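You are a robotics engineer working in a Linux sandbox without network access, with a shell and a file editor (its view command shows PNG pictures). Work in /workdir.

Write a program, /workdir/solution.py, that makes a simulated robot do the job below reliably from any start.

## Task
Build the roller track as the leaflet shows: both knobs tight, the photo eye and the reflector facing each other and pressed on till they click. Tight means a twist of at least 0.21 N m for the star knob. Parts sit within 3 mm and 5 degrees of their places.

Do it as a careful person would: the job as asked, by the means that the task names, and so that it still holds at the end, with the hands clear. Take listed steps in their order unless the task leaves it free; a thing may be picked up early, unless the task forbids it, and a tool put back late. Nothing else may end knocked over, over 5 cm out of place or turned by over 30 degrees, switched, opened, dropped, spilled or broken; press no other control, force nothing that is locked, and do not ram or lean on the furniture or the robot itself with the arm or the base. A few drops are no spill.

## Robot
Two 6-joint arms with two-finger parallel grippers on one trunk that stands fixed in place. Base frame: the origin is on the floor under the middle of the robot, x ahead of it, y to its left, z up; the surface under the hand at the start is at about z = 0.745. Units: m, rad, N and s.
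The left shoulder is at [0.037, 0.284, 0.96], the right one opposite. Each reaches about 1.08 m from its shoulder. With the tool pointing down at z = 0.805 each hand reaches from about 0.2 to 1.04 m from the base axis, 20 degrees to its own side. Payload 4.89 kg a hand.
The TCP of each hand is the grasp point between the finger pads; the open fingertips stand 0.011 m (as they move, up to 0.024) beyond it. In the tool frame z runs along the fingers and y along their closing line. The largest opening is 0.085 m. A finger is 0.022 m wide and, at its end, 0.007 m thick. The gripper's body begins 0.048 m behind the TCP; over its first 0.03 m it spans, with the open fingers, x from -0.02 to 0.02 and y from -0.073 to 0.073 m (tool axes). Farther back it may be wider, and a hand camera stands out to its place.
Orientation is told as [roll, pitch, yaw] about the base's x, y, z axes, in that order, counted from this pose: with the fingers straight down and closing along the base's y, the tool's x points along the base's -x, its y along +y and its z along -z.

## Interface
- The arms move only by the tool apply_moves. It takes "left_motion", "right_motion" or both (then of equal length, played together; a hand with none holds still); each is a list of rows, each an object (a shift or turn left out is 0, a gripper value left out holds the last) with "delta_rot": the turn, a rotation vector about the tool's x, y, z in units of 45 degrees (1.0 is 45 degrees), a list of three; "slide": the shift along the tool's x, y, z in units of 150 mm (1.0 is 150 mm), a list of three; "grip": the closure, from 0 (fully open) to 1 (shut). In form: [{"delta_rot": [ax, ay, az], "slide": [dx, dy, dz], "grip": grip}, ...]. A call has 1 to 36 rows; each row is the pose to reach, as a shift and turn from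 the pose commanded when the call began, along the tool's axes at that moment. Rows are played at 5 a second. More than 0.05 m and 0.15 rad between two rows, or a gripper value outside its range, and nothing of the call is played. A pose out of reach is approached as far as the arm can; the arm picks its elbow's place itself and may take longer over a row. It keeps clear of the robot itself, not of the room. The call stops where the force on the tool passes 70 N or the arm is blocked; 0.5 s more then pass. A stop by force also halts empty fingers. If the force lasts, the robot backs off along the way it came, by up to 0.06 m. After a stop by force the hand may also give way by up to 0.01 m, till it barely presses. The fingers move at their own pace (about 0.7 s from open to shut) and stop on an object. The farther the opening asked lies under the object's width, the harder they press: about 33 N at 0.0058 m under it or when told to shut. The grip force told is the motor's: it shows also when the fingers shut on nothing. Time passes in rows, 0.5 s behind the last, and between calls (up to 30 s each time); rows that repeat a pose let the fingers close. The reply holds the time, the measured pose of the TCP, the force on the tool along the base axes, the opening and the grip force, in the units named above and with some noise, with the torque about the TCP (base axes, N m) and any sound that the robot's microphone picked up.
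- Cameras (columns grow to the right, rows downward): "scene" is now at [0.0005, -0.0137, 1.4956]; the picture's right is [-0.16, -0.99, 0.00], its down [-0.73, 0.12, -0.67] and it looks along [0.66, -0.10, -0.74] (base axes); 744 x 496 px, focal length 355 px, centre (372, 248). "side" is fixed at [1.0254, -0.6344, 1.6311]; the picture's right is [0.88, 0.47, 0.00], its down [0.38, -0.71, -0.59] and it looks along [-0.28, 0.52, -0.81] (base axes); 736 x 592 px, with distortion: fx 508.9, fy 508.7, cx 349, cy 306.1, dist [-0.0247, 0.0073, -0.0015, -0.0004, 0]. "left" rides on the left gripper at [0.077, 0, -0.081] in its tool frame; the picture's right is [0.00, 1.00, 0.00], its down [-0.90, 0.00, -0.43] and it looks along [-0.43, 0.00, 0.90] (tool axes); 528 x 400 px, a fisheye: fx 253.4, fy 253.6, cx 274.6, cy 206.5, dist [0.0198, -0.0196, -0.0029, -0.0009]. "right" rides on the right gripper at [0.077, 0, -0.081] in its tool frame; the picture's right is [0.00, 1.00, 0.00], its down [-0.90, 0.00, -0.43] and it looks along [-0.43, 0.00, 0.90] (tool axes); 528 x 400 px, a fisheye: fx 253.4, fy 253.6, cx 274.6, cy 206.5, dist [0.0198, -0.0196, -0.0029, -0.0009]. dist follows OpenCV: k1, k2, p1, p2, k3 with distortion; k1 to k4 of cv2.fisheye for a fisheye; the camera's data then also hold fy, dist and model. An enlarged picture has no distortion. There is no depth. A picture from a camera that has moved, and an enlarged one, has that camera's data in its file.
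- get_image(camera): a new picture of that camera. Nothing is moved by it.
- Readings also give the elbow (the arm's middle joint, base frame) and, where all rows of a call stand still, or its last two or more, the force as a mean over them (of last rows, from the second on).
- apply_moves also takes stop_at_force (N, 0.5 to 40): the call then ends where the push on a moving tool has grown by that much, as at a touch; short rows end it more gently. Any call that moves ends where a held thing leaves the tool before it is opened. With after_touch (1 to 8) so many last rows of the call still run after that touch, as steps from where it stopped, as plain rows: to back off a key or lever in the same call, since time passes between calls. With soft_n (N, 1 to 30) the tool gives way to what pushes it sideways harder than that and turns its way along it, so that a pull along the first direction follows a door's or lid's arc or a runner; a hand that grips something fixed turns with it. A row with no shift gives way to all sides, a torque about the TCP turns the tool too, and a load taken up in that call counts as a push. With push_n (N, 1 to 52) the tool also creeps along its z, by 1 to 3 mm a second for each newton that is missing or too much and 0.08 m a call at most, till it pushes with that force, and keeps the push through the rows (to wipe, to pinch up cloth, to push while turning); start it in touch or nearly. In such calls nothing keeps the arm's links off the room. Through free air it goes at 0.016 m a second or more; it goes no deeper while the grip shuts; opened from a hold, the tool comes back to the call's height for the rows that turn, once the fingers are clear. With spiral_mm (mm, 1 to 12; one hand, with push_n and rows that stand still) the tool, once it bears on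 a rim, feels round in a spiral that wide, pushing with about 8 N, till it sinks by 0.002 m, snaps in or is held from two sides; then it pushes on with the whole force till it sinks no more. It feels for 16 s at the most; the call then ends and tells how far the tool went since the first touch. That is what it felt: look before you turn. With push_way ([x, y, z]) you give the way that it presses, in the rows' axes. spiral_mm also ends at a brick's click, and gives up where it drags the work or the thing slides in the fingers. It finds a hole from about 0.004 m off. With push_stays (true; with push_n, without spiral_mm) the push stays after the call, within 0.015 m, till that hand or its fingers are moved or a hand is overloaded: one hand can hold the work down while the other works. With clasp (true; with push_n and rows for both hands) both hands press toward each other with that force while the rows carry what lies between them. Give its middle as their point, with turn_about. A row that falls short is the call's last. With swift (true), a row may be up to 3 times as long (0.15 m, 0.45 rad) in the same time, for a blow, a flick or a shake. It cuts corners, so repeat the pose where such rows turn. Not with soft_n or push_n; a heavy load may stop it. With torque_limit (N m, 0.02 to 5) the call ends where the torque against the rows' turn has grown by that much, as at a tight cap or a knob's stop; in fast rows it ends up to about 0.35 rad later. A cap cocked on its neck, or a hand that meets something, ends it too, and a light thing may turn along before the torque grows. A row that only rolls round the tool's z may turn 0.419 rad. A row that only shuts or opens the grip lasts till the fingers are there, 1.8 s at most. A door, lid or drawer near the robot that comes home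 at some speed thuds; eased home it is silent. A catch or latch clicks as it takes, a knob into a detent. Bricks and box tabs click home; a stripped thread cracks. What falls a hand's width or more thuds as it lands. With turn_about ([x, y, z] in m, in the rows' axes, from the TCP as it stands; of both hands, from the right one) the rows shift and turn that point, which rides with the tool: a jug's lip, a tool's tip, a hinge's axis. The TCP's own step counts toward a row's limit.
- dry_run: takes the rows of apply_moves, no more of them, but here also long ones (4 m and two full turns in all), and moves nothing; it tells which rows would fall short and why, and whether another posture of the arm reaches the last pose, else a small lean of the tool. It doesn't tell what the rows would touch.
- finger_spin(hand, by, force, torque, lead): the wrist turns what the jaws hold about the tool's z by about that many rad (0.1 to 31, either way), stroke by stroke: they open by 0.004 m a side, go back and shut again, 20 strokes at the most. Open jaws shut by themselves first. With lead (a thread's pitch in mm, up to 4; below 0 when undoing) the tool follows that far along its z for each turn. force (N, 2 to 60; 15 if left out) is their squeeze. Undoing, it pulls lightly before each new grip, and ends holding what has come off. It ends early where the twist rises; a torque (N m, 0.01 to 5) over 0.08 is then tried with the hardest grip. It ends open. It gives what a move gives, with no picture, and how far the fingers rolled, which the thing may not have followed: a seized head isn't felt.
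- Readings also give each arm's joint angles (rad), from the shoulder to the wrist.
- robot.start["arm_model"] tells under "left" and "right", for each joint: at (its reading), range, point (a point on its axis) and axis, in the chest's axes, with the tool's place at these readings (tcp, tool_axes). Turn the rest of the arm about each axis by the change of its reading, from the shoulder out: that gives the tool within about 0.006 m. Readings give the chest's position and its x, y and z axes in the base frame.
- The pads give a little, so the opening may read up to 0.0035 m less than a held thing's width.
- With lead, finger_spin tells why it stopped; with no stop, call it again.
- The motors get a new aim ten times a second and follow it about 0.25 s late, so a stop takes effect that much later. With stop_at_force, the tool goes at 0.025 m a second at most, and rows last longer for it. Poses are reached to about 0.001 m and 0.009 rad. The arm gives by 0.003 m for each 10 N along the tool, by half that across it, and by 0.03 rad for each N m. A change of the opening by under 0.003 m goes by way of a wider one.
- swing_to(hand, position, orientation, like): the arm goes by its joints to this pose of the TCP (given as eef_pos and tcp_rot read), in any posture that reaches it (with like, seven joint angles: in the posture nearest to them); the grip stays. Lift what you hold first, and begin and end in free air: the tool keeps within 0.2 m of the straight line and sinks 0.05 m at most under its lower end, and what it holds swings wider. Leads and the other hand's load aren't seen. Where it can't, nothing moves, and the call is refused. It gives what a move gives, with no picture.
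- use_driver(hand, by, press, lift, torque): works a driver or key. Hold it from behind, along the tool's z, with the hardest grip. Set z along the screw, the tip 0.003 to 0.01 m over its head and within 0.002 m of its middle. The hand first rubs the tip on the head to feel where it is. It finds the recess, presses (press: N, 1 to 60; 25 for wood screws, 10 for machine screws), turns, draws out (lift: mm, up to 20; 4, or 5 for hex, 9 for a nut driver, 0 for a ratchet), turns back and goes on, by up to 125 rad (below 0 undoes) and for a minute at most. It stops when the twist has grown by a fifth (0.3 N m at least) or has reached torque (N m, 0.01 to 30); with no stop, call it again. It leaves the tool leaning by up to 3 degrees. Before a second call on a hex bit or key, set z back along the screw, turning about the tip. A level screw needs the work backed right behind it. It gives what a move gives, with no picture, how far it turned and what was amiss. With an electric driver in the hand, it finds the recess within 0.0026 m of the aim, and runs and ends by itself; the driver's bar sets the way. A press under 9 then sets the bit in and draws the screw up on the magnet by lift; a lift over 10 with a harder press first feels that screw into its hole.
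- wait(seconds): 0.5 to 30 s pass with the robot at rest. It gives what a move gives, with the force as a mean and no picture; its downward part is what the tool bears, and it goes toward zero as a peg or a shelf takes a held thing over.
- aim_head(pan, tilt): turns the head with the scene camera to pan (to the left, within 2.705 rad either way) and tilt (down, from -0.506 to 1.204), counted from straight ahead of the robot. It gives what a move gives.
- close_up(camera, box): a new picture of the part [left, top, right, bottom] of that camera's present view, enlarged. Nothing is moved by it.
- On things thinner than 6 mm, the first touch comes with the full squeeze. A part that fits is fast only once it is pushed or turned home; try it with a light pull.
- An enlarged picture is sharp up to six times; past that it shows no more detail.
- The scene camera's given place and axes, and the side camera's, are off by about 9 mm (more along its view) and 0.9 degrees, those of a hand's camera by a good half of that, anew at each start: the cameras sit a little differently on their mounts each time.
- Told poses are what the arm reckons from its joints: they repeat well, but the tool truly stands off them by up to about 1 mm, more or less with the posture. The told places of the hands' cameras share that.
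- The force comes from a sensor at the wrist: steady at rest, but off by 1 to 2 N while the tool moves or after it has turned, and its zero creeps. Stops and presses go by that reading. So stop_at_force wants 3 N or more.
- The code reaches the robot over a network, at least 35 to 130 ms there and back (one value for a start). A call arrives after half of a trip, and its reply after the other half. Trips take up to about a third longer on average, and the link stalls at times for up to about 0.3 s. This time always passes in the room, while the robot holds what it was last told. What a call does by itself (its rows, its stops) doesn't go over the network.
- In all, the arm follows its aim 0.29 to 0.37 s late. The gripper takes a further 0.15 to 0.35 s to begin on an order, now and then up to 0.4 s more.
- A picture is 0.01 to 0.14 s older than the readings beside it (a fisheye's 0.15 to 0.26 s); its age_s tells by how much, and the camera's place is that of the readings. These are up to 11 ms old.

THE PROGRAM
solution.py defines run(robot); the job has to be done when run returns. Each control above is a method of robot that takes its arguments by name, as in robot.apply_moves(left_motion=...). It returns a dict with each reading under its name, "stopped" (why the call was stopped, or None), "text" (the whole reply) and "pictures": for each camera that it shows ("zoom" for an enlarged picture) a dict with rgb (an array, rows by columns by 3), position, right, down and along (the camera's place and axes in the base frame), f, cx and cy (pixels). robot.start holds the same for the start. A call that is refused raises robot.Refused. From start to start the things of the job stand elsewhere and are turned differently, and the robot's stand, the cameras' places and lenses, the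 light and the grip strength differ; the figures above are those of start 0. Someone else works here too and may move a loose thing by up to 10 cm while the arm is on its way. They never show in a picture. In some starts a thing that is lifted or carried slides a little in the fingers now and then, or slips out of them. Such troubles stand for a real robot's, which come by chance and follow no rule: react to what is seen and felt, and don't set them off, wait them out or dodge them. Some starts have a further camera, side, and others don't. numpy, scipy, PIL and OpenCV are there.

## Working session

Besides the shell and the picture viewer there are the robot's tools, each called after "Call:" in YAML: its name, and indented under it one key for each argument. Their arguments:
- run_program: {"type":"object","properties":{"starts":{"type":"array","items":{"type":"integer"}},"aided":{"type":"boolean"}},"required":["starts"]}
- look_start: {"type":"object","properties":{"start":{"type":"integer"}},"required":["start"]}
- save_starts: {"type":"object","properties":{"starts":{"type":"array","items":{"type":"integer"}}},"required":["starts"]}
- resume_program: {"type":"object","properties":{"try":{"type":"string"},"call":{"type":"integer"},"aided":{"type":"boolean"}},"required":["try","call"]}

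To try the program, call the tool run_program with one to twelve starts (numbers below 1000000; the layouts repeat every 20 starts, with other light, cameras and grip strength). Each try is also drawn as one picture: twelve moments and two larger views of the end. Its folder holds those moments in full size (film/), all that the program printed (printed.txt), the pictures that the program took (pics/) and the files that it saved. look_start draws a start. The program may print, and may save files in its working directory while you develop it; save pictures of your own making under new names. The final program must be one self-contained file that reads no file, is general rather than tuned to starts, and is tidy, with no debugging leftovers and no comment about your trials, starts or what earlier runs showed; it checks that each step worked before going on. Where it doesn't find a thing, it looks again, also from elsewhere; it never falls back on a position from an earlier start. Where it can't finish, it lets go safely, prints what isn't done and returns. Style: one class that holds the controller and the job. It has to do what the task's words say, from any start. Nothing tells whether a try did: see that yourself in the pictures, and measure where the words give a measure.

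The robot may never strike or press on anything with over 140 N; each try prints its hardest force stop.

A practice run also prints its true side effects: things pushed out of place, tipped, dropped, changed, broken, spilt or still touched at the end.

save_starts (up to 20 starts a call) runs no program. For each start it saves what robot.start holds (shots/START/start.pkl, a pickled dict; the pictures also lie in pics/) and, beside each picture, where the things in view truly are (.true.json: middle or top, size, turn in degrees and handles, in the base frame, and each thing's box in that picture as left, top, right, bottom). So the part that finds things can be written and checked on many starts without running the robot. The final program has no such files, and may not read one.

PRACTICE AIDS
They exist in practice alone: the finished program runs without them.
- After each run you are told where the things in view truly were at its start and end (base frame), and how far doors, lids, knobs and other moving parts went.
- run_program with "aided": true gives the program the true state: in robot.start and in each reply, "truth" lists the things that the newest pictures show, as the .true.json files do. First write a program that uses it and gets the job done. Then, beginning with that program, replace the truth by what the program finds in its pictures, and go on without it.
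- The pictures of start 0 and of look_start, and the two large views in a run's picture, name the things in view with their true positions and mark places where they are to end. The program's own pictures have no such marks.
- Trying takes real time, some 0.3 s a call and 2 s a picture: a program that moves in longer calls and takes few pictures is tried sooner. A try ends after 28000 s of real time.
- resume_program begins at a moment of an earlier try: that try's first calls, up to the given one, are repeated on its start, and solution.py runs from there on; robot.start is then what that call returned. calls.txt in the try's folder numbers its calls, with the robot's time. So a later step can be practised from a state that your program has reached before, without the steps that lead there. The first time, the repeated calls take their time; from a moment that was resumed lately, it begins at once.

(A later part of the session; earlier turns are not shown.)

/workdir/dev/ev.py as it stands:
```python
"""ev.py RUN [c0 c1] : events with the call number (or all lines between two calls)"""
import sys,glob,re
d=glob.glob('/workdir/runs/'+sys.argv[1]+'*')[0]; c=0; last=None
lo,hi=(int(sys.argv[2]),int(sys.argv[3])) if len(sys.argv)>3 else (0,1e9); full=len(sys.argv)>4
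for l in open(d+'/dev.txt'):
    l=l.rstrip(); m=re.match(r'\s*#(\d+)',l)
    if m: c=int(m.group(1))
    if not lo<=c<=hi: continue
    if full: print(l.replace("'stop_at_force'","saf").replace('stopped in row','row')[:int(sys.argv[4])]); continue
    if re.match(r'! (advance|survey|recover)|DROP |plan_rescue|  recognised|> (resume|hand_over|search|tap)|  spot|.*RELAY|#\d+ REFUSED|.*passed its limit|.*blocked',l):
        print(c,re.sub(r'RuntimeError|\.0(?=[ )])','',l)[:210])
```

View /tmp/m.png

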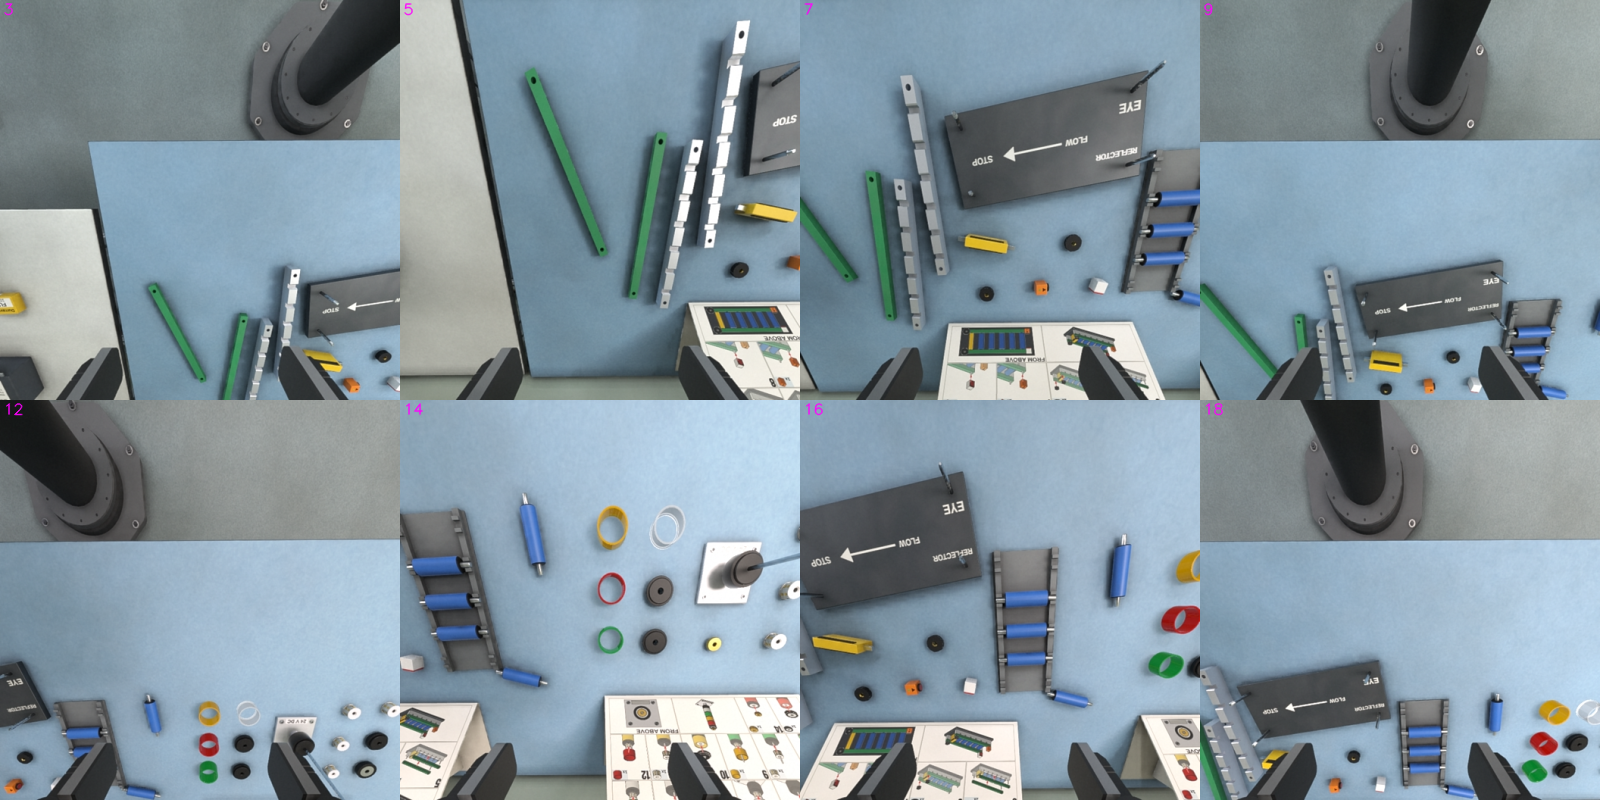

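```bash
cd /workdir && python3 dev/ev.py 017_start62; n=$(grep -n '> insert' runs/017_start62/dev.txt | tail -1 | cut -d: -f1); sed -n "$((n-3)),\$p" runs/017_start62/dev.txt | cut -c1-220; echo; python3 dev/ev.py 017_start63; echo;  python3 dev/ev.py 017_start66
```

```text
76 ! advance ('the fingers met something')
106   recognised roller cpu 3 ('(477.7 187.2 757)(-0.81 0.37 4.49)', 'up', '(-0.01 -0.01 1.00)', 'e0.54 c0.94 m0.94 n941') TRUE (478 187 757) yaw 95 tilt 19
145 DROP roller carry (553.5 219 839)(-129.13 125.05 0.27)
146 ! advance ('it slipped out of the fingers (practice)')
177   recognised roller cpu 3 ('(428.2 331.1 759.1)(15.64 -0.70 18.50)', 'up', '(0.06 0.26 0.96)', 'e0.56 c0.95 m0.96 n946') TRUE (428 331 759) yaw 109 tilt 154
200 DROP roller over (451.6 37.9 838.8)(118.82 133.98 -1.32)
201 ! advance ('it slipped out of the fingers (practice)')
229   recognised roller cpu 4 ('(451.2 37.5 790.2)(0.32 0.16 96.58)', 'up', '(0.00 0.01 1.00)', 'e0.59 c0.88 m0.90 n771') TRUE (451 37 791) yaw 7 tilt 0
229 > resume roller roller  t=667
241 ! advance ('a move fell short')
241   spot (510 -90 757.1)(0.00 0.00 180.00) cpu 3
278   recognised roller cpu 3 ('(510.1 -86.3 756.9)(8.85 0.63 -0.64)', 'up', '(-0.01 0.15 0.99)', 'e0.46 c0.90 m0.72 n948') TRUE (510 -87 757) yaw -90 tilt 4
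336 DROP rail low (467.2 85.2 867.4)(-179.41 -10.21 0.05)
337 ! advance ('it slipped out of the fingers (practice)')
359 > search  rail 1 t=1035
368   recognised rail cpu 3 ('(424.5 81 797.2)(-0.56 -0.05 6.86)', 'up', '(0.00 -0.01 1.00)', 'e0.72 c0.98 m1.34 n1480') TRUE (424 81 806) yaw -173 tilt 0
368 > resume rail rail  t=1074
429 DROP reflector over (297.6 65.5 904.6)(-119.17 -134.87 0.28)
430 ! advance ('it slipped out of the fingers (practice)')
463   recognised reflector cpu 1 None TRUE (298 64 832) yaw 7 tilt 0
463 > search  reflector 1 t=1653
475   recognised reflector cpu 1 ('(298.1 65.4 817.3)(0.14 -0.53 -84.46)', 'up', '(0.00 0.01 1.00)', 'e0.76 c0.98 m1.21 n418') TRUE (298 64 832) yaw 7 tilt 0
475 > resume reflector reflector  t=1692
  #427 l  {'stop_at_force': 8} (738.2 154.2 34.0) F(-0.6 0.0 0.2) T(0.01 -0.09 -0.02) o36.4 g0 
  #428 l   (738.2 154.2 33.9) F(-0.3 0.0 0.6) T(0.00 -0.04 -0.01) o22.1 g26 
  #429 l  {'stop_at_force': 10} (737.7 154.2 64.1) F(0.4 0.3 -0.5) T(-0.03 0.06 -0.01) o22.1 g26 
> insert  t=1551
DROP reflector over (297.6 65.5 904.6)(-119.17 -134.87 0.28)
  #430 l   (297.5 65.8 160.4) F(0.8 0.3 -0.7) T(-0.08 0.07 0.00) o34.3 g0 
! insert RuntimeError('it slipped out of the fingers (practice)')
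! advance RuntimeError('it slipped out of the fingers (practice)')
> recover t=1557
  #431 l   (297.5 65.8 160.4) F(0.8 0.0 -0.5) T(-0.06 0.07 -0.01) o42.5 g0 
  #432 l   (298.0 66.3 231.0) F(0.1 0.0 -1.2) T(-0.05 -0.03 0.00) o42.5 g0 
> survey t=1561
  #433 l   (498.8 440.3 355.5) F(0.3 -0.2 -1.9) T(-0.20 -0.10 0.00) o85.3 g0 
  #435 l   (819.3 441.7 354.6) F(-0.9 0.1 -2.2) T(-0.25 -0.27 -0.02) o85.3 g0 
  #436 l   (819.4 440.7 354.6) F(-0.1 0.0 -2.5) T(-0.24 -0.13 -0.02) o85.3 g0 
  #438 l   (770.4 130.8 354.2) F(0.2 0.5 -2.1) T(-0.31 -0.10 -0.02) o85.3 g0 
  #440 l   (500.9 119.5 354.5) F(0.1 -0.3 -2.3) T(-0.19 -0.13 -0.02) o85.3 g0 
  #442 l   (397.9 778.9 406.0) F(0.1 0.1 -2.8) T(-0.31 -0.17 -0.02) o85.3 g0 
  #443 l   (398.9 778.9 406.0) F(-0.6 0.0 -2.6) T(-0.30 -0.27 -0.04) o85.3 g0 
  #444 l   (399.9 780.0 405.0) F(-1.0 0.0 -2.9) T(-0.31 -0.31 -0.04) o85.3 g0 
  #445 r   (500.9 -439.9 356.3) F(0.6 -0.9 -1.0) T(0.15 0.10 -0.05) o85.3 g0 
  #446 r   (500.9 -439.8 355.3) F(-0.5 -0.9 -0.2) T(0.15 -0.05 -0.04) o85.3 g0 
  #448 r   (820.3 -441.2 355.2) F(0.0 -0.2 -1.3) T(0.05 0.03 -0.02) o85.3 g0 
  #450 r   (771.4 -130.3 355.8) F(-0.5 -1.5 -0.5) T(0.25 -0.07 -0.02) o85.3 g0 
  #451 r   (770.1 -130.4 355.9) F(-0.5 -0.9 -0.6) T(0.14 -0.04 -0.03) o85.3 g0 
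  #453 r   (500.6 -119.0 355.3) F(-0.2 -0.1 -0.8) T(0.04 -0.01 -0.02) o85.3 g0 
> examine reflector  t=1612
  #455 r   (398.3 -779.5 404.2) F(0.6 1.4 -2.3) T(-0.20 0.13 0.00) o85.3 g0 
  #456 r   (399.2 -779.4 404.1) F(0.0 0.9 -2.1) T(-0.14 0.05 -0.01) o85.3 g0 
  #457 l   (502.0 880.6 328.4) F(0.0 -0.3 -0.4) T(-0.01 -0.03 0.01) o85.3 g0 
  #459 l   (411.5 765.0 328.4) F(0.1 0.0 -2.3) T(-0.26 -0.12 -0.02) o85.3 g0 
  #461 l   (526.3 674.3 328.2) F(-0.8 -0.2 -3.5) T(-0.40 -0.37 -0.04) o85.3 g0 
  #463 l   (617.2 789.7 328.2) F(-1.1 -0.2 -4.3) T(-0.47 -0.44 -0.04) o85.3 g0 
  recognised reflector cpu 1 None TRUE (298.0 64.0 832.0) yaw 7.0 tilt 0
> search  reflector 1 t=1653
> examine reflector  t=1653
  #465 l   (628.2 368.4 327.8) F(0.0 0.1 -2.5) T(-0.31 -0.15 -0.02) o85.3 g0 
  #466 l   (312.8 55.0 327.1) F(0.5 0.1 -0.3) T(0.02 0.09 0.02) o85.3 g0 
  #467 l   (302.1 52.5 327.2) F(0.3 0.1 -1.0) T(0.03 0.06 0.02) o85.3 g0 
  #468 l   (301.2 52.4 328.2) F(0.6 0.4 -0.2) T(-0.03 0.11 0.03) o85.3 g0 
  #470 l   (203.8 161.7 328.1) F(0.8 0.0 -0.3) T(-0.03 0.09 0.02) o85.3 g0 
  #471 l   (203.6 162.9 328.2) F(0.7 -0.5 -0.4) T(0.05 0.08 0.00) o85.3 g0 
  #473 l   (94.0 66.5 328.6) F(0.4 0.4 -2.4) T(-0.28 -0.08 -0.02) o85.3 g0 
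  #475 l   (191.2 -44.2 328.3) F(-0.7 0.0 -3.0) T(-0.42 -0.35 -0.03) o85.3 g0 
  recognised reflector cpu 1 ('(298.1 65.4 817.3)(0.14 -0.53 -84.46)', 'up', '(0.00 0.01 1.00)', 'e0.76 c0.98 m1.21 n418') TRUE (298.0 64.0 832.0) yaw 7.0 tilt 0
< bed (430.8 35.3 745.0)(-0.02 0.00 6.95) ['(-1.6 -1.3 3.7)(-0.56 -0.20 -0.70)', '(-3.9 -2.8 -8.9)(0.13 0.06 -0.16)'] clutter 11
<    cradle (586.5 303.9 745.0)(0.01 -0.03 90.05) 
<    reflector (298.1 65.4 817.3)(0.14 -0.53 -84.46) STRAY
> advance reflector t=1692
> resume reflector reflector  t=1692
plan reflector left (298.1 65.4 817.3)(0.14 -0.53 -84.46) (0.0 0.0 33.9)(180.00 -0.00 0.00) o36 c0.03 
> take   t=1692
  #477 l   (297.7 65.9 186.2) F(0.1 0.0 -3.2) T(-0.41 -0.25 -0.04) o36.0 g0 
  #478 l   (297.9 65.6 141.0) F(-1.0 0.6 -3.3) T(-0.52 -0.39 -0.05) o36.0 g0 
  #479 l  {'stop_at_force': 8} (297.9 65.4 105.9) F(0.2 -0.3 0.2) T(0.03 0.03 0.01) o36.0 g0 
  #480 l   (297.9 65.4 105.9) F(0.0 -0.4 0.0) T(0.06 0.02 0.01) o22.1 g25 
  #481 l   (298.1 65.3 106.0) F(0.2 -0.8 0.8) T(0.11 0.03 0.01) o22.1 g26 
> lower  t=1706
  #482 l  {'stop_at_force': 5} (298.3 65.6 105.0) F(-0.2 0.1 -0.2) T(-0.07 -0.12 -0.07) o22.1 g26 heard: snap | stopped in row 3 (left hand): FORCE
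< LEFT reflector 1.4
> press_on 1.3761793485833618 t=1707
  #483 l   (298.3 65.3 105.5) F(0.4 -0.6 -0.6) T(0.08 0.05 0.00) o30.3 g0 heard: pop
  #484 l   (299.0 65.8 175.5) F(0.1 0.0 -0.5) T(0.00 0.00 -0.02) o30.3 g0 
> check reflector t=1711
    fit track d(-0.3 0.6 0.7)(0.06 0.02 0.03) e0.71 c0.96 m1.17 n1605
    fit reflector d(-0.5 0.1 -0.0)(0.70 1.07 -0.09) e0.74 c0.98 m1.28 n329
  #486 l   (422.7 751.2 405.8) F(0.4 -0.5 0.4) T(0.19 0.12 0.00) o30.3 g0 
  #487 l   (398.1 780.2 406.5) F(-0.1 -0.3 -0.1) T(0.16 0.04 0.02) o30.3 g0 
  #488 l   (399.1 780.3 405.2) F(0.6 -0.1 -0.5) T(0.13 0.16 0.00) o30.3 g0 
real 1975 s cpu 158 s calls 488

59 DROP frame carry (532.3 -41.4 881.4)(-112.76 140.20 -0.26)
60 ! advance ('it slipped out of the fingers (practice)')
87   recognised frame cpu 7 None TRUE (541 -69 780) yaw 67 tilt 0
87 > search  frame 1 t=275
96   recognised frame cpu 8 None TRUE (541 -69 780) yaw 67 tilt 0
105   recognised frame cpu 8 None TRUE (541 -69 780) yaw 67 tilt 0
114   recognised frame cpu 2 None TRUE (541 -69 780) yaw 67 tilt 0
125   recognised frame cpu 4 None TRUE (541 -69 780) yaw 67 tilt 0
134   recognised frame cpu 1 None TRUE (474 -8 780) yaw 91 tilt 0
134 ! advance ('no frame is found within reach')
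163   recognised frame cpu 10 ('(556 -28.9 765.1)(1.01 -1.44 67.80)', 'up', '(0.03 0.00 1.00)', 'e0.45 c0.79 m0.74 n2450') TRUE (541 -69 780) yaw 67 tilt 0
163 plan_rescue frame left (555.6 -29.8 798.2)(-99.64 148.27 1.48) w16 o30 c0.03 up [0. 0. 1.]
169   spot (390 -90 745)(-0.00 -0.00 -90.00) cpu 1
182   recognised frame cpu 10 ('(392.3 -6.1 744.3)(-2.99 -2.68 89.78)', 'up', '(-0.00 -0.06 1.00)', 'e0.60 c0.86 m0.95 n2331') TRUE (390 -48 762) yaw -90 tilt 0
204 ! advance ('the frame does not sit in its place')
224 > search  frame 1 t=740
232   recognised frame cpu 9 ('(564.7 -2.3 792.3)(13.79 -13.60 89.95)', 'up', '(0.30 0.00 0.95)', 'e0.62 c0.84 m1.10 n2364') TRUE (565 33 821) yaw 91 tilt 17
232 plan_rescue frame right (564.7 -1.7 824.8)(122.45 124.00 -8.35) w16 o30 c0.04 up [ 0. -0.  1.]
239   spot (390 -90 745)(0.00 0.00 90.00) cpu 1
251   recognised frame cpu 8 ('(390 36.1 744.3)(-0.12 0.17 90.09)', 'up', '(-0.00 0.00 1.00)', 'e0.53 c0.81 m0.95 n2136') TRUE (391 -47 762) yaw 90 tilt 0
260 ! advance ('it slipped out of the fingers')
280 > search  frame 1 t=943
289   recognised frame cpu 7 ('(425.8 -72.8 790.2)(92.16 98.67 49.87)', 'up', '(-0.00 0.81 -0.59)', 'e0.41 c0.80 m0.70 n1886') TRUE (481 -8 780) yaw 94 tilt 0
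289 plan_rescue frame left (452.7 -30.9 801.8)(-103.37 -110.45 36.29) w34 o39 c4.74 up [-0.  0.  1.] handed onward
294 ! advance ('the fingers met something')
317 > search  frame 1 t=1067
325   recognised frame cpu 9 ('(427.1 -72.5 765)(53.34 59.31 78.00)', 'up', '(-0.04 0.95 0.30)', 'e0.43 c0.81 m0.66 n2202') TRUE (448 -71 761) yaw 94 tilt 56
325 plan_rescue frame right (440.9 -111 786)(-122.03 114.83 -20.02) w34 o42 c-0.37 up [0. 0. 1.] handed onward
330 ! advance ('the frame is not between the fingers')
351 > search  frame 1 t=1186
360   recognised frame cpu 10 ('(414.9 -73.6 768.1)(67.26 68.99 71.49)', 'up', '(0.00 1.00 0.03)', 'e0.45 c0.73 m0.68 n2251') TRUE (432 -71 753) yaw 92 tilt 90
360 plan_rescue frame left (430.1 -33.2 787.8)(124.62 128.20 2.28) w34 o48 c-0.64 up [-0.  0.  1.] handed onward
366 ! advance ('the frame is not between the fingers')
385 > search  frame 1 t=1313
393   recognised frame cpu 9 ('(414.7 -72.7 764.3)(72.76 68.98 73.49)', 'up', '(0.08 1.00 -0.02)', 'e0.47 c0.86 m0.76 n2136') TRUE (481 -8 780) yaw 94 tilt 0
393 plan_rescue frame right (433.3 -114.2 787.7)(-127.15 123.54 6.33) w34 o48 c-0.14 up [0. 0. 1.] handed onward
398 ! advance ('the frame is not between the fingers')

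76 ! advance ('the roller is not between the fingers')
104   recognised roller cpu 3 ('(822.3 409.8 757.7)(1.55 0.36 11.37)', 'up', '(-0.00 0.03 1.00)', 'e0.57 c0.94 m1.00 n944') TRUE (821 411 757) yaw -79 tilt 105
112 DROP roller carry (426.3 139.2 836.5)(33.80 175.94 -0.26)
113 ! advance ('it slipped out of the fingers (practice)')
141   recognised roller cpu 3 ('(419.4 148.3 757.3)(1.50 15.80 169.71)', 'up', '(0.00 0.18 0.98)', 'e0.60 c0.85 m1.00 n899') TRUE (420 149 757) yaw 80 tilt 2
148 ! advance ('it slipped out of the fingers')
178   recognised roller cpu 3 ('(423.4 164.5 757.2)(2.76 14.69 171.04)', 'up', '(0.02 0.17 0.98)', 'e0.56 c0.91 m0.95 n942') TRUE (423 166 757) yaw 81 tilt 84
258 DROP stop over (553.1 163.7 864.8)(-14.10 -179.38 -0.04)
259 ! advance ('it slipped out of the fingers (practice)')
287   recognised stop cpu 9 ('(554.7 163.7 762.3)(-0.21 -0.84 170.71)', 'up', '(-0.00 -0.01 1.00)', 'e0.66 c1.00 m1.07 n1495') TRUE (554 165 789) yaw 81 tilt 0
287 > resume stop stop  t=846
331 ! advance ('it slipped out of the fingers')
363   recognised knob cpu 3 ('(750.3 -59.7 742.5)(1.85 0.17 -28.56)', 'up', '(-0.01 0.03 1.00)', 'e0.62 c0.87 m0.95 n548') TRUE (750 -58 753) yaw -133 tilt 180
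370 DROP knob low (686.7 -104.1 776.5)(179.95 4.08 0.00)
371 ! advance ('it slipped out of the fingers (practice)')
404   recognised knob cpu 4 ('(686.4 -104.1 745.6)(0.03 0.63 -36.06)', 'up', '(-0.01 -0.00 1.00)', 'e0.67 c0.88 m1.07 n554') TRUE (687 -104 753) yaw 159 tilt 0
412 ! advance ('it slipped out of the fingers')
445   recognised knob cpu 3 ('(692.2 -74.3 745.7)(-0.33 0.51 25.88)', 'up', '(-0.01 -0.00 1.00)', 'e0.67 c0.88 m1.07 n560') TRUE (693 -73 753) yaw 161 tilt 0
482 ! advance ('the knob does not get fast')
507 > search  knob 1 t=1939
516   recognised knob cpu 6 ('(510.8 193.4 811.7)(-0.12 -0.54 118.80)', 'up', '(0.00 -0.01 1.00)', 'e0.58 c0.79 m0.92 n548') TRUE (510 195 823) yaw -106 tilt 180
516 > resume knob knob  t=1979
530 ! advance ('the knob does not get fast')
558   recognised knob cpu 1 None TRUE (510 195 823) yaw -28 tilt 180
558 > search  knob 1 t=2430
567   recognised knob cpu 7 ('(510.6 193.8 811.7)(-0.67 0.81 -28.08)', 'up', '(-0.01 -0.01 1.00)', 'e0.56 c0.80 m0.89 n548') TRUE (510 195 823) yaw -28 tilt 180
567 > resume knob knob  t=2464
582 ! advance ('the knob does not get fast')
613   recognised knob cpu 1 None TRUE (510 195 823) yaw -101 tilt 180
613 > search  knob 1 t=2881
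623   recognised knob cpu 4 ('(510.6 193.4 812)(-0.22 0.10 -34.69)', 'up', '(-0.00 -0.00 1.00)', 'e0.56 c0.77 m0.90 n551') TRUE (510 195 823) yaw -101 tilt 180
623 > resume knob knob  t=2917
640 ! advance ('the knob does not get fast')
659 > search  knob 1 t=3339
668   recognised knob cpu 3 ('(511.3 194 811.5)(0.43 0.46 149.75)', 'up', '(0.00 0.01 1.00)', 'e0.56 c0.82 m0.89 n537') TRUE (511 195 823) yaw 61 tilt 180
668 > resume knob knob  t=3378
682 ! advance ('the knob does not get fast')
706 > search  knob 1 t=3792
718   recognised knob cpu 4 ('(511.3 194.1 811.7)(-0.84 -0.30 -42.51)', 'up', '(0.01 -0.01 1.00)', 'e0.57 c0.76 m0.89 n560') TRUE (511 195 823) yaw -11 tilt 180
718 > resume knob knob  t=3840
733 ! advance ('the knob does not get fast')
751 > search  knob 1 t=4240
761   recognised knob cpu 4 ('(511 194.1 811.5)(-0.60 -0.13 -13.33)', 'up', '(0.00 -0.01 1.00)', 'e0.56 c0.79 m0.90 n554') TRUE (511 195 823) yaw 168 tilt 180
761 > resume knob knob  t=4287
777 ! advance ('the knob does not get fast')
805   recognised knob cpu 1 None TRUE (510 195 823) yaw 143 tilt 180
805 > search  knob 1 t=4747
814   recognised knob cpu 6 ('(510.4 193.4 811.4)(-0.59 0.52 -37.51)', 'up', '(-0.01 -0.01 1.00)', 'e0.58 c0.77 m0.91 n557') TRUE (510 195 823) yaw 143 tilt 180
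814 > resume knob knob  t=4782
828 ! advance ('the knob does not get fast')
```

```bash
cd /workdir; ls; ls dev src runs | head -80; wc -l src/*.py
```

```text
dev
pics
runs
shots
solution.py
src
start0
dev:
aided.py
base.py
build.py
collect.py
data.py
ev.py
exp1.py
geo.py
ins.py
mont.py
off.py
plans.py
shots.py
sol_013.py
src_013
sv0.py
trace.py
vis0.py
x_drop.py
x_jam.py

runs:
002_start0
003_start0
004_start0
005_start0
006_start0
007_start1
007_start2
008_start10
008_start11
008_start13
008_start14
008_start17
008_start3
008_start4
008_start5
008_start6
008_start9
009_start0
010_start0
011_start0
011_start1
011_start2
011_start3
012_start0
012_start3
012_start4
012_start5
013_start21
013_start22
013_start24
013_start25
013_start27
013_start28
013_start30
013_start31
013_start32
013_start34
014_start24
015_start24
016_start47
016_start48
016_start52
016_start55
016_start56
016_start58
017_start60
017_start61
017_start62
017_start63
017_start64
017_start65
017_start66
017_start67

src:
10_head.py
20_geometry.py
   74 src/10_head.py
  203 src/20_geometry.py
  155 src/30_arm.py
  201 src/40_vision.py
  269 src/50_find.py
  388 src/60_job.py
 1290 total
```

```bash
cd /workdir; cat src/10_head.py src/20_geometry.py
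```

```text
"""Builds the roller track: side frames, rollers, end stop, guide rails, knobs, photo eye, reflector.

Everything is found with the hand cameras. Each part has a model of convex solids that is fitted to the
pictures: on the table before it is gripped, in the fingers before it is set down, and in its place after.
Poses are 4 x 4 matrices; a part's origin is the middle of its underside, or of a roller's axis.
"""
from collections import Counter
from itertools import combinations, product
from types import SimpleNamespace as Record

import cv2
import numpy as np
from scipy import ndimage
from scipy.optimize import least_squares
from scipy.spatial import ConvexHull
from scipy.spatial.transform import Rotation

MM = 0.001
TABLE = 0.745
SIDE = {"left": 1, "right": -1}
ARM_BASE = (0.06, 0.42, 0.96)
DOWN = np.diag([-1.0, 1.0, -1.0, 1.0])
CAMERA_PLACE, CAMERA_TILT = (0.077, 0.0, -0.081), 0.4445
FAR_BOX, LONG_BOX = [125, 2, 425, 260], [215, 2, 335, 365]
NEAR_BOX, CLOSE_BOX = [215, 70, 335, 350], [190, 115, 360, 295]
LOOK_DISTANCE = 0.42

# The bed's frame has x along the flow arrow; sizes in mm.
POST_X, POST_Y = 128, 46
NOTCHES = (-105, -63, -21, 21, 63, 105)
BARS = ("frame", "rail")
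BED_TOP, FRAME_TOP, RAIL_TOP, STUD_TOP, POST_TOP = 18, 52, 70, 77.2, 86

# The choices for gripping each part (mm, in its frame): the ways across it (turn in degrees, width, and where the
# middle of that width lies on x), the fingertips' heights, and the shifts toward the camera's side.
# A rail is held off its middle, so that the camera sees its hole.
GRIPS = {"frame": ([(0, 16, 0)], (14, 20, 25), (0, -7, 7)),
         "rail": ([(0, 16, 0)], (5.5, 8), (42, 30, 54)),
         "roller": ([(0, 24, 0)], (-8, -5, -3), (0, -8, 8, -16, 16, -24, 24, -32, 32)),
         "stop": ([(0, 20, 0)], (30, 35), (0, -8, 8, -16, 16)),
         "knob": ([(0, 32, 0), (60, 32, 0), (120, 32, 0)], (4.5,), (0,)),
         "eye": ([(0, 22, 0), (90, 27, 2.5)], (10, 15), (0,)),
         "reflector": ([(0, 22, 0), (90, 25, 1.5)], (10, 15), (0,))}
# The choices for how much wider than the part the fingers open (mm, with a cost), and for the tool's lean (rad).
SPARES, LEANS, RELAY_COST = ((14, 0), (8, 0.15), (5, 0.35)), ((0,), (-0.44, -0.22, 0.22, 0.44)), 1.5
KNOB_TWIST, KNOB_PITCH = 0.3, 1.0
# How high over its seat a part is held while the camera looks, where it first meets the track, and below which
# height the track guides it (mm).
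SEATS = {"frame": (82, 68, 54), "rail": (48, 34, 20), "roller": (32, 14, 3), "stop": (48, 34, 3),
         "knob": (45, 7, 8.5), "eye": (55, 16, 12), "reflector": (55, 16, 12)}
# The shifts (x and y in mm, yaw in rad) with which a part that has caught feels for its way.
NUDGES = ((0, 0, 0), (0, 1, 0), (0, -1, 0), (1, 0, 0), (-1, 0, 0), (0, 0, 0.008), (0, 0, -0.008),
          (2, 0, 0), (-2, 0, 0), (0, 2, 0), (0, -2, 0))
# A small part is tipped over by gripping it at one of these leans (rad) and setting it down at the other.
TIPPING = (-np.pi / 6, np.pi / 3)
# Where a long part passes from hand to hand, and how far the left hand then points to the right (rad).
MEETING, MEETING_YAW = (0.72, 0.0, 1.0), 0.54

# The map of the table: x and y limits and the side of a cell.
MAP_X, MAP_Y, CELL = (0.12, 1.16), (-0.8, 0.8), 0.002
# Where the left hand looks from (the right one opposite), and the shifts (x, y, yaw) for further looks.
SURVEY = ((0.5, 0.44), (0.82, 0.44), (0.77, 0.13), (0.5, 0.12))
SURVEY_SHIFTS = ((0, 0, 0), (-0.03, 0.05, -0.2), (-0.05, -0.03, 0.2))
# A leaflet's profile behind its lower edge (mm).
LEAFLET = ((0, 0), (150, 270), (200, 270), (200, 0))
# How each thing shows on the map: its colour, and its length, width and height (mm).
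LOOKS = {"bed": ("track", 300, 130, 18), "cradle": ("grey", 112, 250, 8), "frame": ("light", 280, 16, 30),
         "rail": ("green", 280, 16, 16), "roller": ("blue", 72, 24, 15), "stop": ("yellow", 73, 18, 45),
         "knob": ("black", 27, 27, 14), "eye": ("orange", 22, 22, 26), "reflector": ("light", 22, 22, 28)}
# The other colours that may be taken for a colour.
ALIKE = {"light": ("grey",), "black": ("dark", "grey"), "orange": ("yellow", "red"), "yellow": ("orange",)}


class RollerTrack:
    # ------------------------------------------------------------------ poses and solids

    @staticmethod
    def pose(shift=(0, 0, 0), turn=(0, 0, 0)):
        shift = np.asarray(shift, float)
        matrix = np.zeros(shift.shape[:-1] + (4, 4))
        matrix[..., :3, :3] = Rotation.from_rotvec(turn).as_matrix()
        matrix[..., :3, 3], matrix[..., 3, 3] = shift, 1
        return matrix

    def at(self, x=0, y=0, z=0, yaw=0):
        """A pose from a shift in mm and a turn about z."""
        return self.pose(np.array([x, y, z]) * MM, (0, 0, yaw))

    def level(self, pose):
        """A pose without its tilt."""
        return self.pose(pose[:3, 3], (0, 0, np.arctan2(pose[1, 0], pose[0, 0])))

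    def resting(self, pose):
        """A pose set flat on the table."""
        return self.level(self.raised(pose, TABLE - pose[2, 3]))

    @staticmethod
    def carry(pose, points):
        return points @ np.swapaxes(pose[..., :3, :3], -1, -2) + pose[..., None, :3, 3]

    @staticmethod
    def apart(one, other):
        """The distance and the angle between two poses."""
        step = np.linalg.inv(one) @ other
        return np.linalg.norm(step[:3, 3]), Rotation.from_matrix(step[:3, :3]).magnitude()

    @staticmethod
    def solid(corners, colour=None):
        corners = np.array(corners, float) * MM
        planes = ConvexHull(corners).equations
        first = np.unique(planes.round(6) + 0.0, axis=0, return_index=True)[1]
        return Record(corners=corners, planes=planes[first], colour=colour)

    def block(self, x, y, z, colour=None):
        """A box; each side is given by its two limits, or by one number for plus and minus."""
        return self.solid(list(product(*[(-s, s) if np.isscalar(s) else s for s in (x, y, z)])), colour)

    def rod(self, axis, middle, rings, colour=None, sides=24):
        """A round solid along an axis, from its rings (place on the axis, radius)."""
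        angles = np.linspace(0, 2 * np.pi, sides, endpoint=False)
        circle = np.c_[np.cos(angles), np.sin(angles)] * 1.005
        return self.solid(np.vstack([np.insert(middle + radius * circle, axis, place, axis=1)
                                     for place, radius in rings]), colour)

    def shape(self, solids, marks=(), spacing=1.5):
        """A model: points along the solids' edges and the marks' outlines, and coloured points on the faces."""
        lines, skin, colours = [], [], []
        for solid in solids:
            on = np.abs(solid.corners @ solid.planes[:, :3].T + solid.planes[:, 3]) < 1e-7
            for i, j in combinations(range(len(solid.planes)), 2):
                ends = solid.corners[on[:, i] & on[:, j]]
                if len(ends) == 2:
                    lines.append((*ends, solid.planes[i, :3], solid.planes[j, :3]))
            for face, plane in zip(on.T, solid.planes) if solid.colour else ():
                corners = solid.corners[face]
                middle, area = corners.mean(0), np.prod(np.linalg.svd(corners - corners.mean(0))[1][:2])
                for k in range(int(np.clip(area / (3 * spacing * MM) ** 2, 1, 40))):
                    share = 0.9 * np.sqrt((k * 0.618 + 0.5) % 1)
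                    skin.append([middle + share * (corners[k % len(corners)] - middle), plane[:3]])
                    colours.append(solid.colour)
        for outline in marks:
            outline = np.array(outline, float) * MM
            up = np.array([0, 0, 1.0 if outline[0, 2] else -1.0])
            lines += [(start, end, up, up) for start, end in zip(outline, np.roll(outline, 1, axis=0))]
        edges = []
        for start, end, one, other in lines:
            length = np.linalg.norm(end - start)
            count = max(1, round(length / (spacing * MM)))
            edges += [[start + (end - start) * (k + 0.5) / count, (end - start) / length, one, other]
                      for k in range(count)]
        edges = np.array(edges)
        aside = (edges[:, 2] - edges[:, 3]) * 0.1 * MM
        flush = self.inside(solids, edges[:, 0] + aside) | self.inside(solids, edges[:, 0] - aside)
        flush &= np.abs(aside).any(axis=1)
        corners = np.vstack([solid.corners for solid in solids])
        return Record(solids=solids, edges=edges[~flush], skin=np.array(skin).reshape(-1, 2, 3),
                      colours=np.array(colours), corners=corners, middle=(corners.min(0) + corners.max(0)) / 2)

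    def joined(self, parts):
        """One model from several (kind, pose)."""
        def moved(rows, pose):
            return rows @ pose[:3, :3].T + np.eye(rows.shape[1], 1) * pose[:3, 3]

        parts = [(self.shapes[kind], pose) for kind, pose in parts]
        solids = [Record(corners=self.carry(pose, solid.corners), planes=solid.planes @ np.linalg.inv(pose),
                         colour=solid.colour) for shape, pose in parts for solid in shape.solids]
        return Record(solids=solids, middle=parts[0][0].middle,
                      edges=np.vstack([moved(shape.edges, pose) for shape, pose in parts]),
                      skin=np.vstack([moved(shape.skin, pose) for shape, pose in parts]),
                      colours=np.concatenate([shape.colours for shape, _ in parts]))

    @staticmethod
    def inside(solids, points):
        return np.any([(points @ s.planes[:, :3].T + s.planes[:, 3]).max(1) < -1e-6 for s in solids], axis=0)

    def make_shapes(self):
        def ring(x, y, z, radius):
            return [(x + radius * np.cos(a), y + radius * np.sin(a), z) for a in np.arange(16) * np.pi / 8]

        def tooth(low, high, chamfers):
            profile = [(low, 24), (high, 24), (low, 32.5), (high, 32.5),
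                       (low + 1.5 * chamfers[0], 34), (high - 1.5 * chamfers[1], 34)]
            profile = [p for k, p in enumerate(profile) if k not in (2, 3) or chamfers[k - 2]]
            return self.solid([(x, y, z) for x, z in profile for y in (-8, 8)], "light")

        posts = [self.rod(2, (-POST_X, y), ((BED_TOP, 2.85), (POST_TOP - 4.5, 2.85), (POST_TOP, 1.3)))
                 for y in (-POST_Y, POST_Y)]
        studs = [self.rod(2, (POST_X, y), ((BED_TOP, 2.9), (STUD_TOP - 1, 2.9), (STUD_TOP, 2.3)))
                 for y in (-POST_Y, POST_Y)]
        arrow = [(x, y, BED_TOP) for x, y in (
            (-23.5, 1.6), (52, 1.6), (52, 10.5), (70.5, 0), (52, -10.5), (52, -1.6), (-23.5, -1.6))]
        limits = [-140] + [n + s for n in NOTCHES for s in (-4.4, 4.4)] + [140]
        teeth = [tooth(limits[2 * k], limits[2 * k + 1], (k > 0, k < 6)) for k in range(7)]
        pegs = [self.block((x - 4, x + 4), (y - 2, y + 2), (14, 20))
                for x in (-50, 50) for y in np.add.outer(np.arange(-2, 3) * 52, (-7, 7)).ravel()]
        return {
            "bed": self.shape([self.block(149.8, 64.8, (0, BED_TOP), "dark")] + posts + studs, [arrow], 3),
            "frame": self.shape([self.block(140, 8, (0, 24), "light")] + teeth,
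                                [ring(x, 0, z, 3.7) for x in (-POST_X, POST_X) for z in (0, 34)], 2.5),
            "rail": self.shape([self.block(140, 8, (0, 18), "green")],
                               [ring(x, 0, z, 3.7) for x in (-POST_X, POST_X) for z in (0, 18)], 2.5),
            "roller": self.shape([self.rod(0, (0, 0), ((-36, 12), (36, 12)), "blue"),
                                  self.rod(0, (0, 0), ((-52, 4), (52, 4)))]),
            "stop": self.shape([self.block(36.3, 8, (0, 52), "yellow"), self.block(52, 3.9, (24, 32)),
                                self.block(30, 10, (41, 51))]),
            "knob": self.shape([self.rod(2, (0, 0), ((4, 15.1), (16, 15.1)), "black"),
                                self.rod(2, (0, 0), ((0, 7), (4, 7)))], [ring(0, 0, 16, 4.4)]),
            "eye": self.shape([self.block(10.8, 10.8, (0, 30), "orange"), self.rod(0, (0, 17.3), ((11, 8.2), (16, 8.2)))],
                              [[(1.7, -4.2, 30), (9, 0, 30), (1.7, 4.2, 30)], ring(0, 0, 0, 3.7)], 1),
            "reflector": self.shape([self.block(10.9, 10.9, (0, 30), "light"),
                                     self.block((11, 14), 10, (1, 29), "red")], [ring(0, 0, 0, 3.7)], 1),
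            "cradle": self.shape([self.block(56, 125, (0, 4), "grey"), self.block((-54, -46), 125, (4, 14)),
                                  self.block((46, 54), 125, (4, 14))] + pegs, spacing=4),
        }

    @staticmethod
    def askew(kind, up):
        """By what angle a part is off standing, given which way is up in its own frame."""
        return np.arccos(np.clip({"roller": np.hypot(up[1], up[2]), "rail": abs(up[2])}.get(kind, up[2]), -1, 1))

    def lie(self, up):
        """The quarter turns that lay a frame's z nearest to a direction."""
        return max(self.quarters, key=lambda turn: turn[:3, 2] @ up + 1e-3 * np.trace(turn))

    def attitudes(self, kind):
        """The quarter turns that give a part all its different looks; a bar keeps its direction."""
        found = {}
        for turn in sorted(self.quarters, key=lambda turn: -np.trace(turn)):
            x, z = turn[:3, 0], turn[:3, 2]
            looks = {"roller": [abs(x)], "knob": [z], "rail": [abs(z)], "frame": [z], "stop": [abs(x), z]}
            if x[0] or kind not in BARS:
                found.setdefault(tuple(np.ravel(looks.get(kind, [x, z]))), turn)
        return list(found.values())

    def turns(self, kind):
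        """The turns about its z that leave a part looking the same."""
        count = {"knob": 6, "eye": 1, "reflector": 1}.get(kind, 2)
        return [self.at(yaw=2 * np.pi * k / count) for k in range(count)]

    @staticmethod
    def fingertip(opening):
        """How far the fingertips stand beyond the TCP."""
        return np.sqrt(0.057 ** 2 - (opening / 2 - 0.0056) ** 2) - 0.0328

    def gripper(self, opening):
        """The solids of a hand in its tool frame: body, wrist, camera, and each finger's pad, back and links."""
        gap, tip = opening / 2 / MM, self.fingertip(opening) / MM
        knuckle = 65 + gap / 5
        solids = [self.block(20, 44, (-78, -51)), self.rod(2, (0, 0), ((-240, 44), (-70, 44)), sides=8),
                  self.block((55, 100), 22, (-125, -62))]
        outlines = ((11, ((gap, tip), (gap + 7, tip), (gap + 7, tip - 37), (gap, tip - 37))),
                    (7.5, ((gap + 6, tip - 4), (gap + 10.5, tip - 4), (gap + 13, tip - 9), (gap + 13, tip - 40), (gap + 6, tip - 40))),
                    (19, ((gap - 0.5, tip - 41), (gap + 13, tip - 41), (20, -78), (5, -78))),
                    (14, ((gap + 10, tip - 36), (gap + 31, tip - 39), (knuckle, -62), (knuckle, -78), (30, -78))))
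        return solids + [self.solid([(x, side * y, z) for x in (-half, half) for y, z in outline])
                         for half, outline in outlines for side in (-1, 1)]

    def hand_points(self, opening):
        """Points all over a hand, in its tool frame."""
        key, share = round(opening, 3), np.linspace(0, 1, 5)[:, None]
        if key not in self.hands:
            points = [one + share * (other - one) for solid in self.gripper(key)
                      for one, other in combinations(solid.corners, 2)]
            self.hands[key] = np.unique(np.vstack(points).round(4), axis=0)
        return self.hands[key]

    def clearance(self, points, obstacles, limit=0.02):
        """How far each set of points stays from the obstacles (solids, pose) as it comes down from above."""
        gaps = np.full(points.shape[:-1], limit)
        for solids, pose in obstacles:
            corners = self.carry(pose, np.vstack([solid.corners for solid in solids]))
            near = np.all((points > corners.min(0) - (limit, limit, 1)) & (points < corners.max(0) + limit), axis=-1)
            for solid in solids if near.any() else ():
                planes = solid.planes @ np.linalg.inv(pose)
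                planes = planes[planes[:, 2] > -0.2]
                gaps[near] = np.minimum(gaps[near], (points[near] @ planes[:, :3].T + planes[:, 3]).max(1))
        return gaps.min(-1, initial=limit)
```

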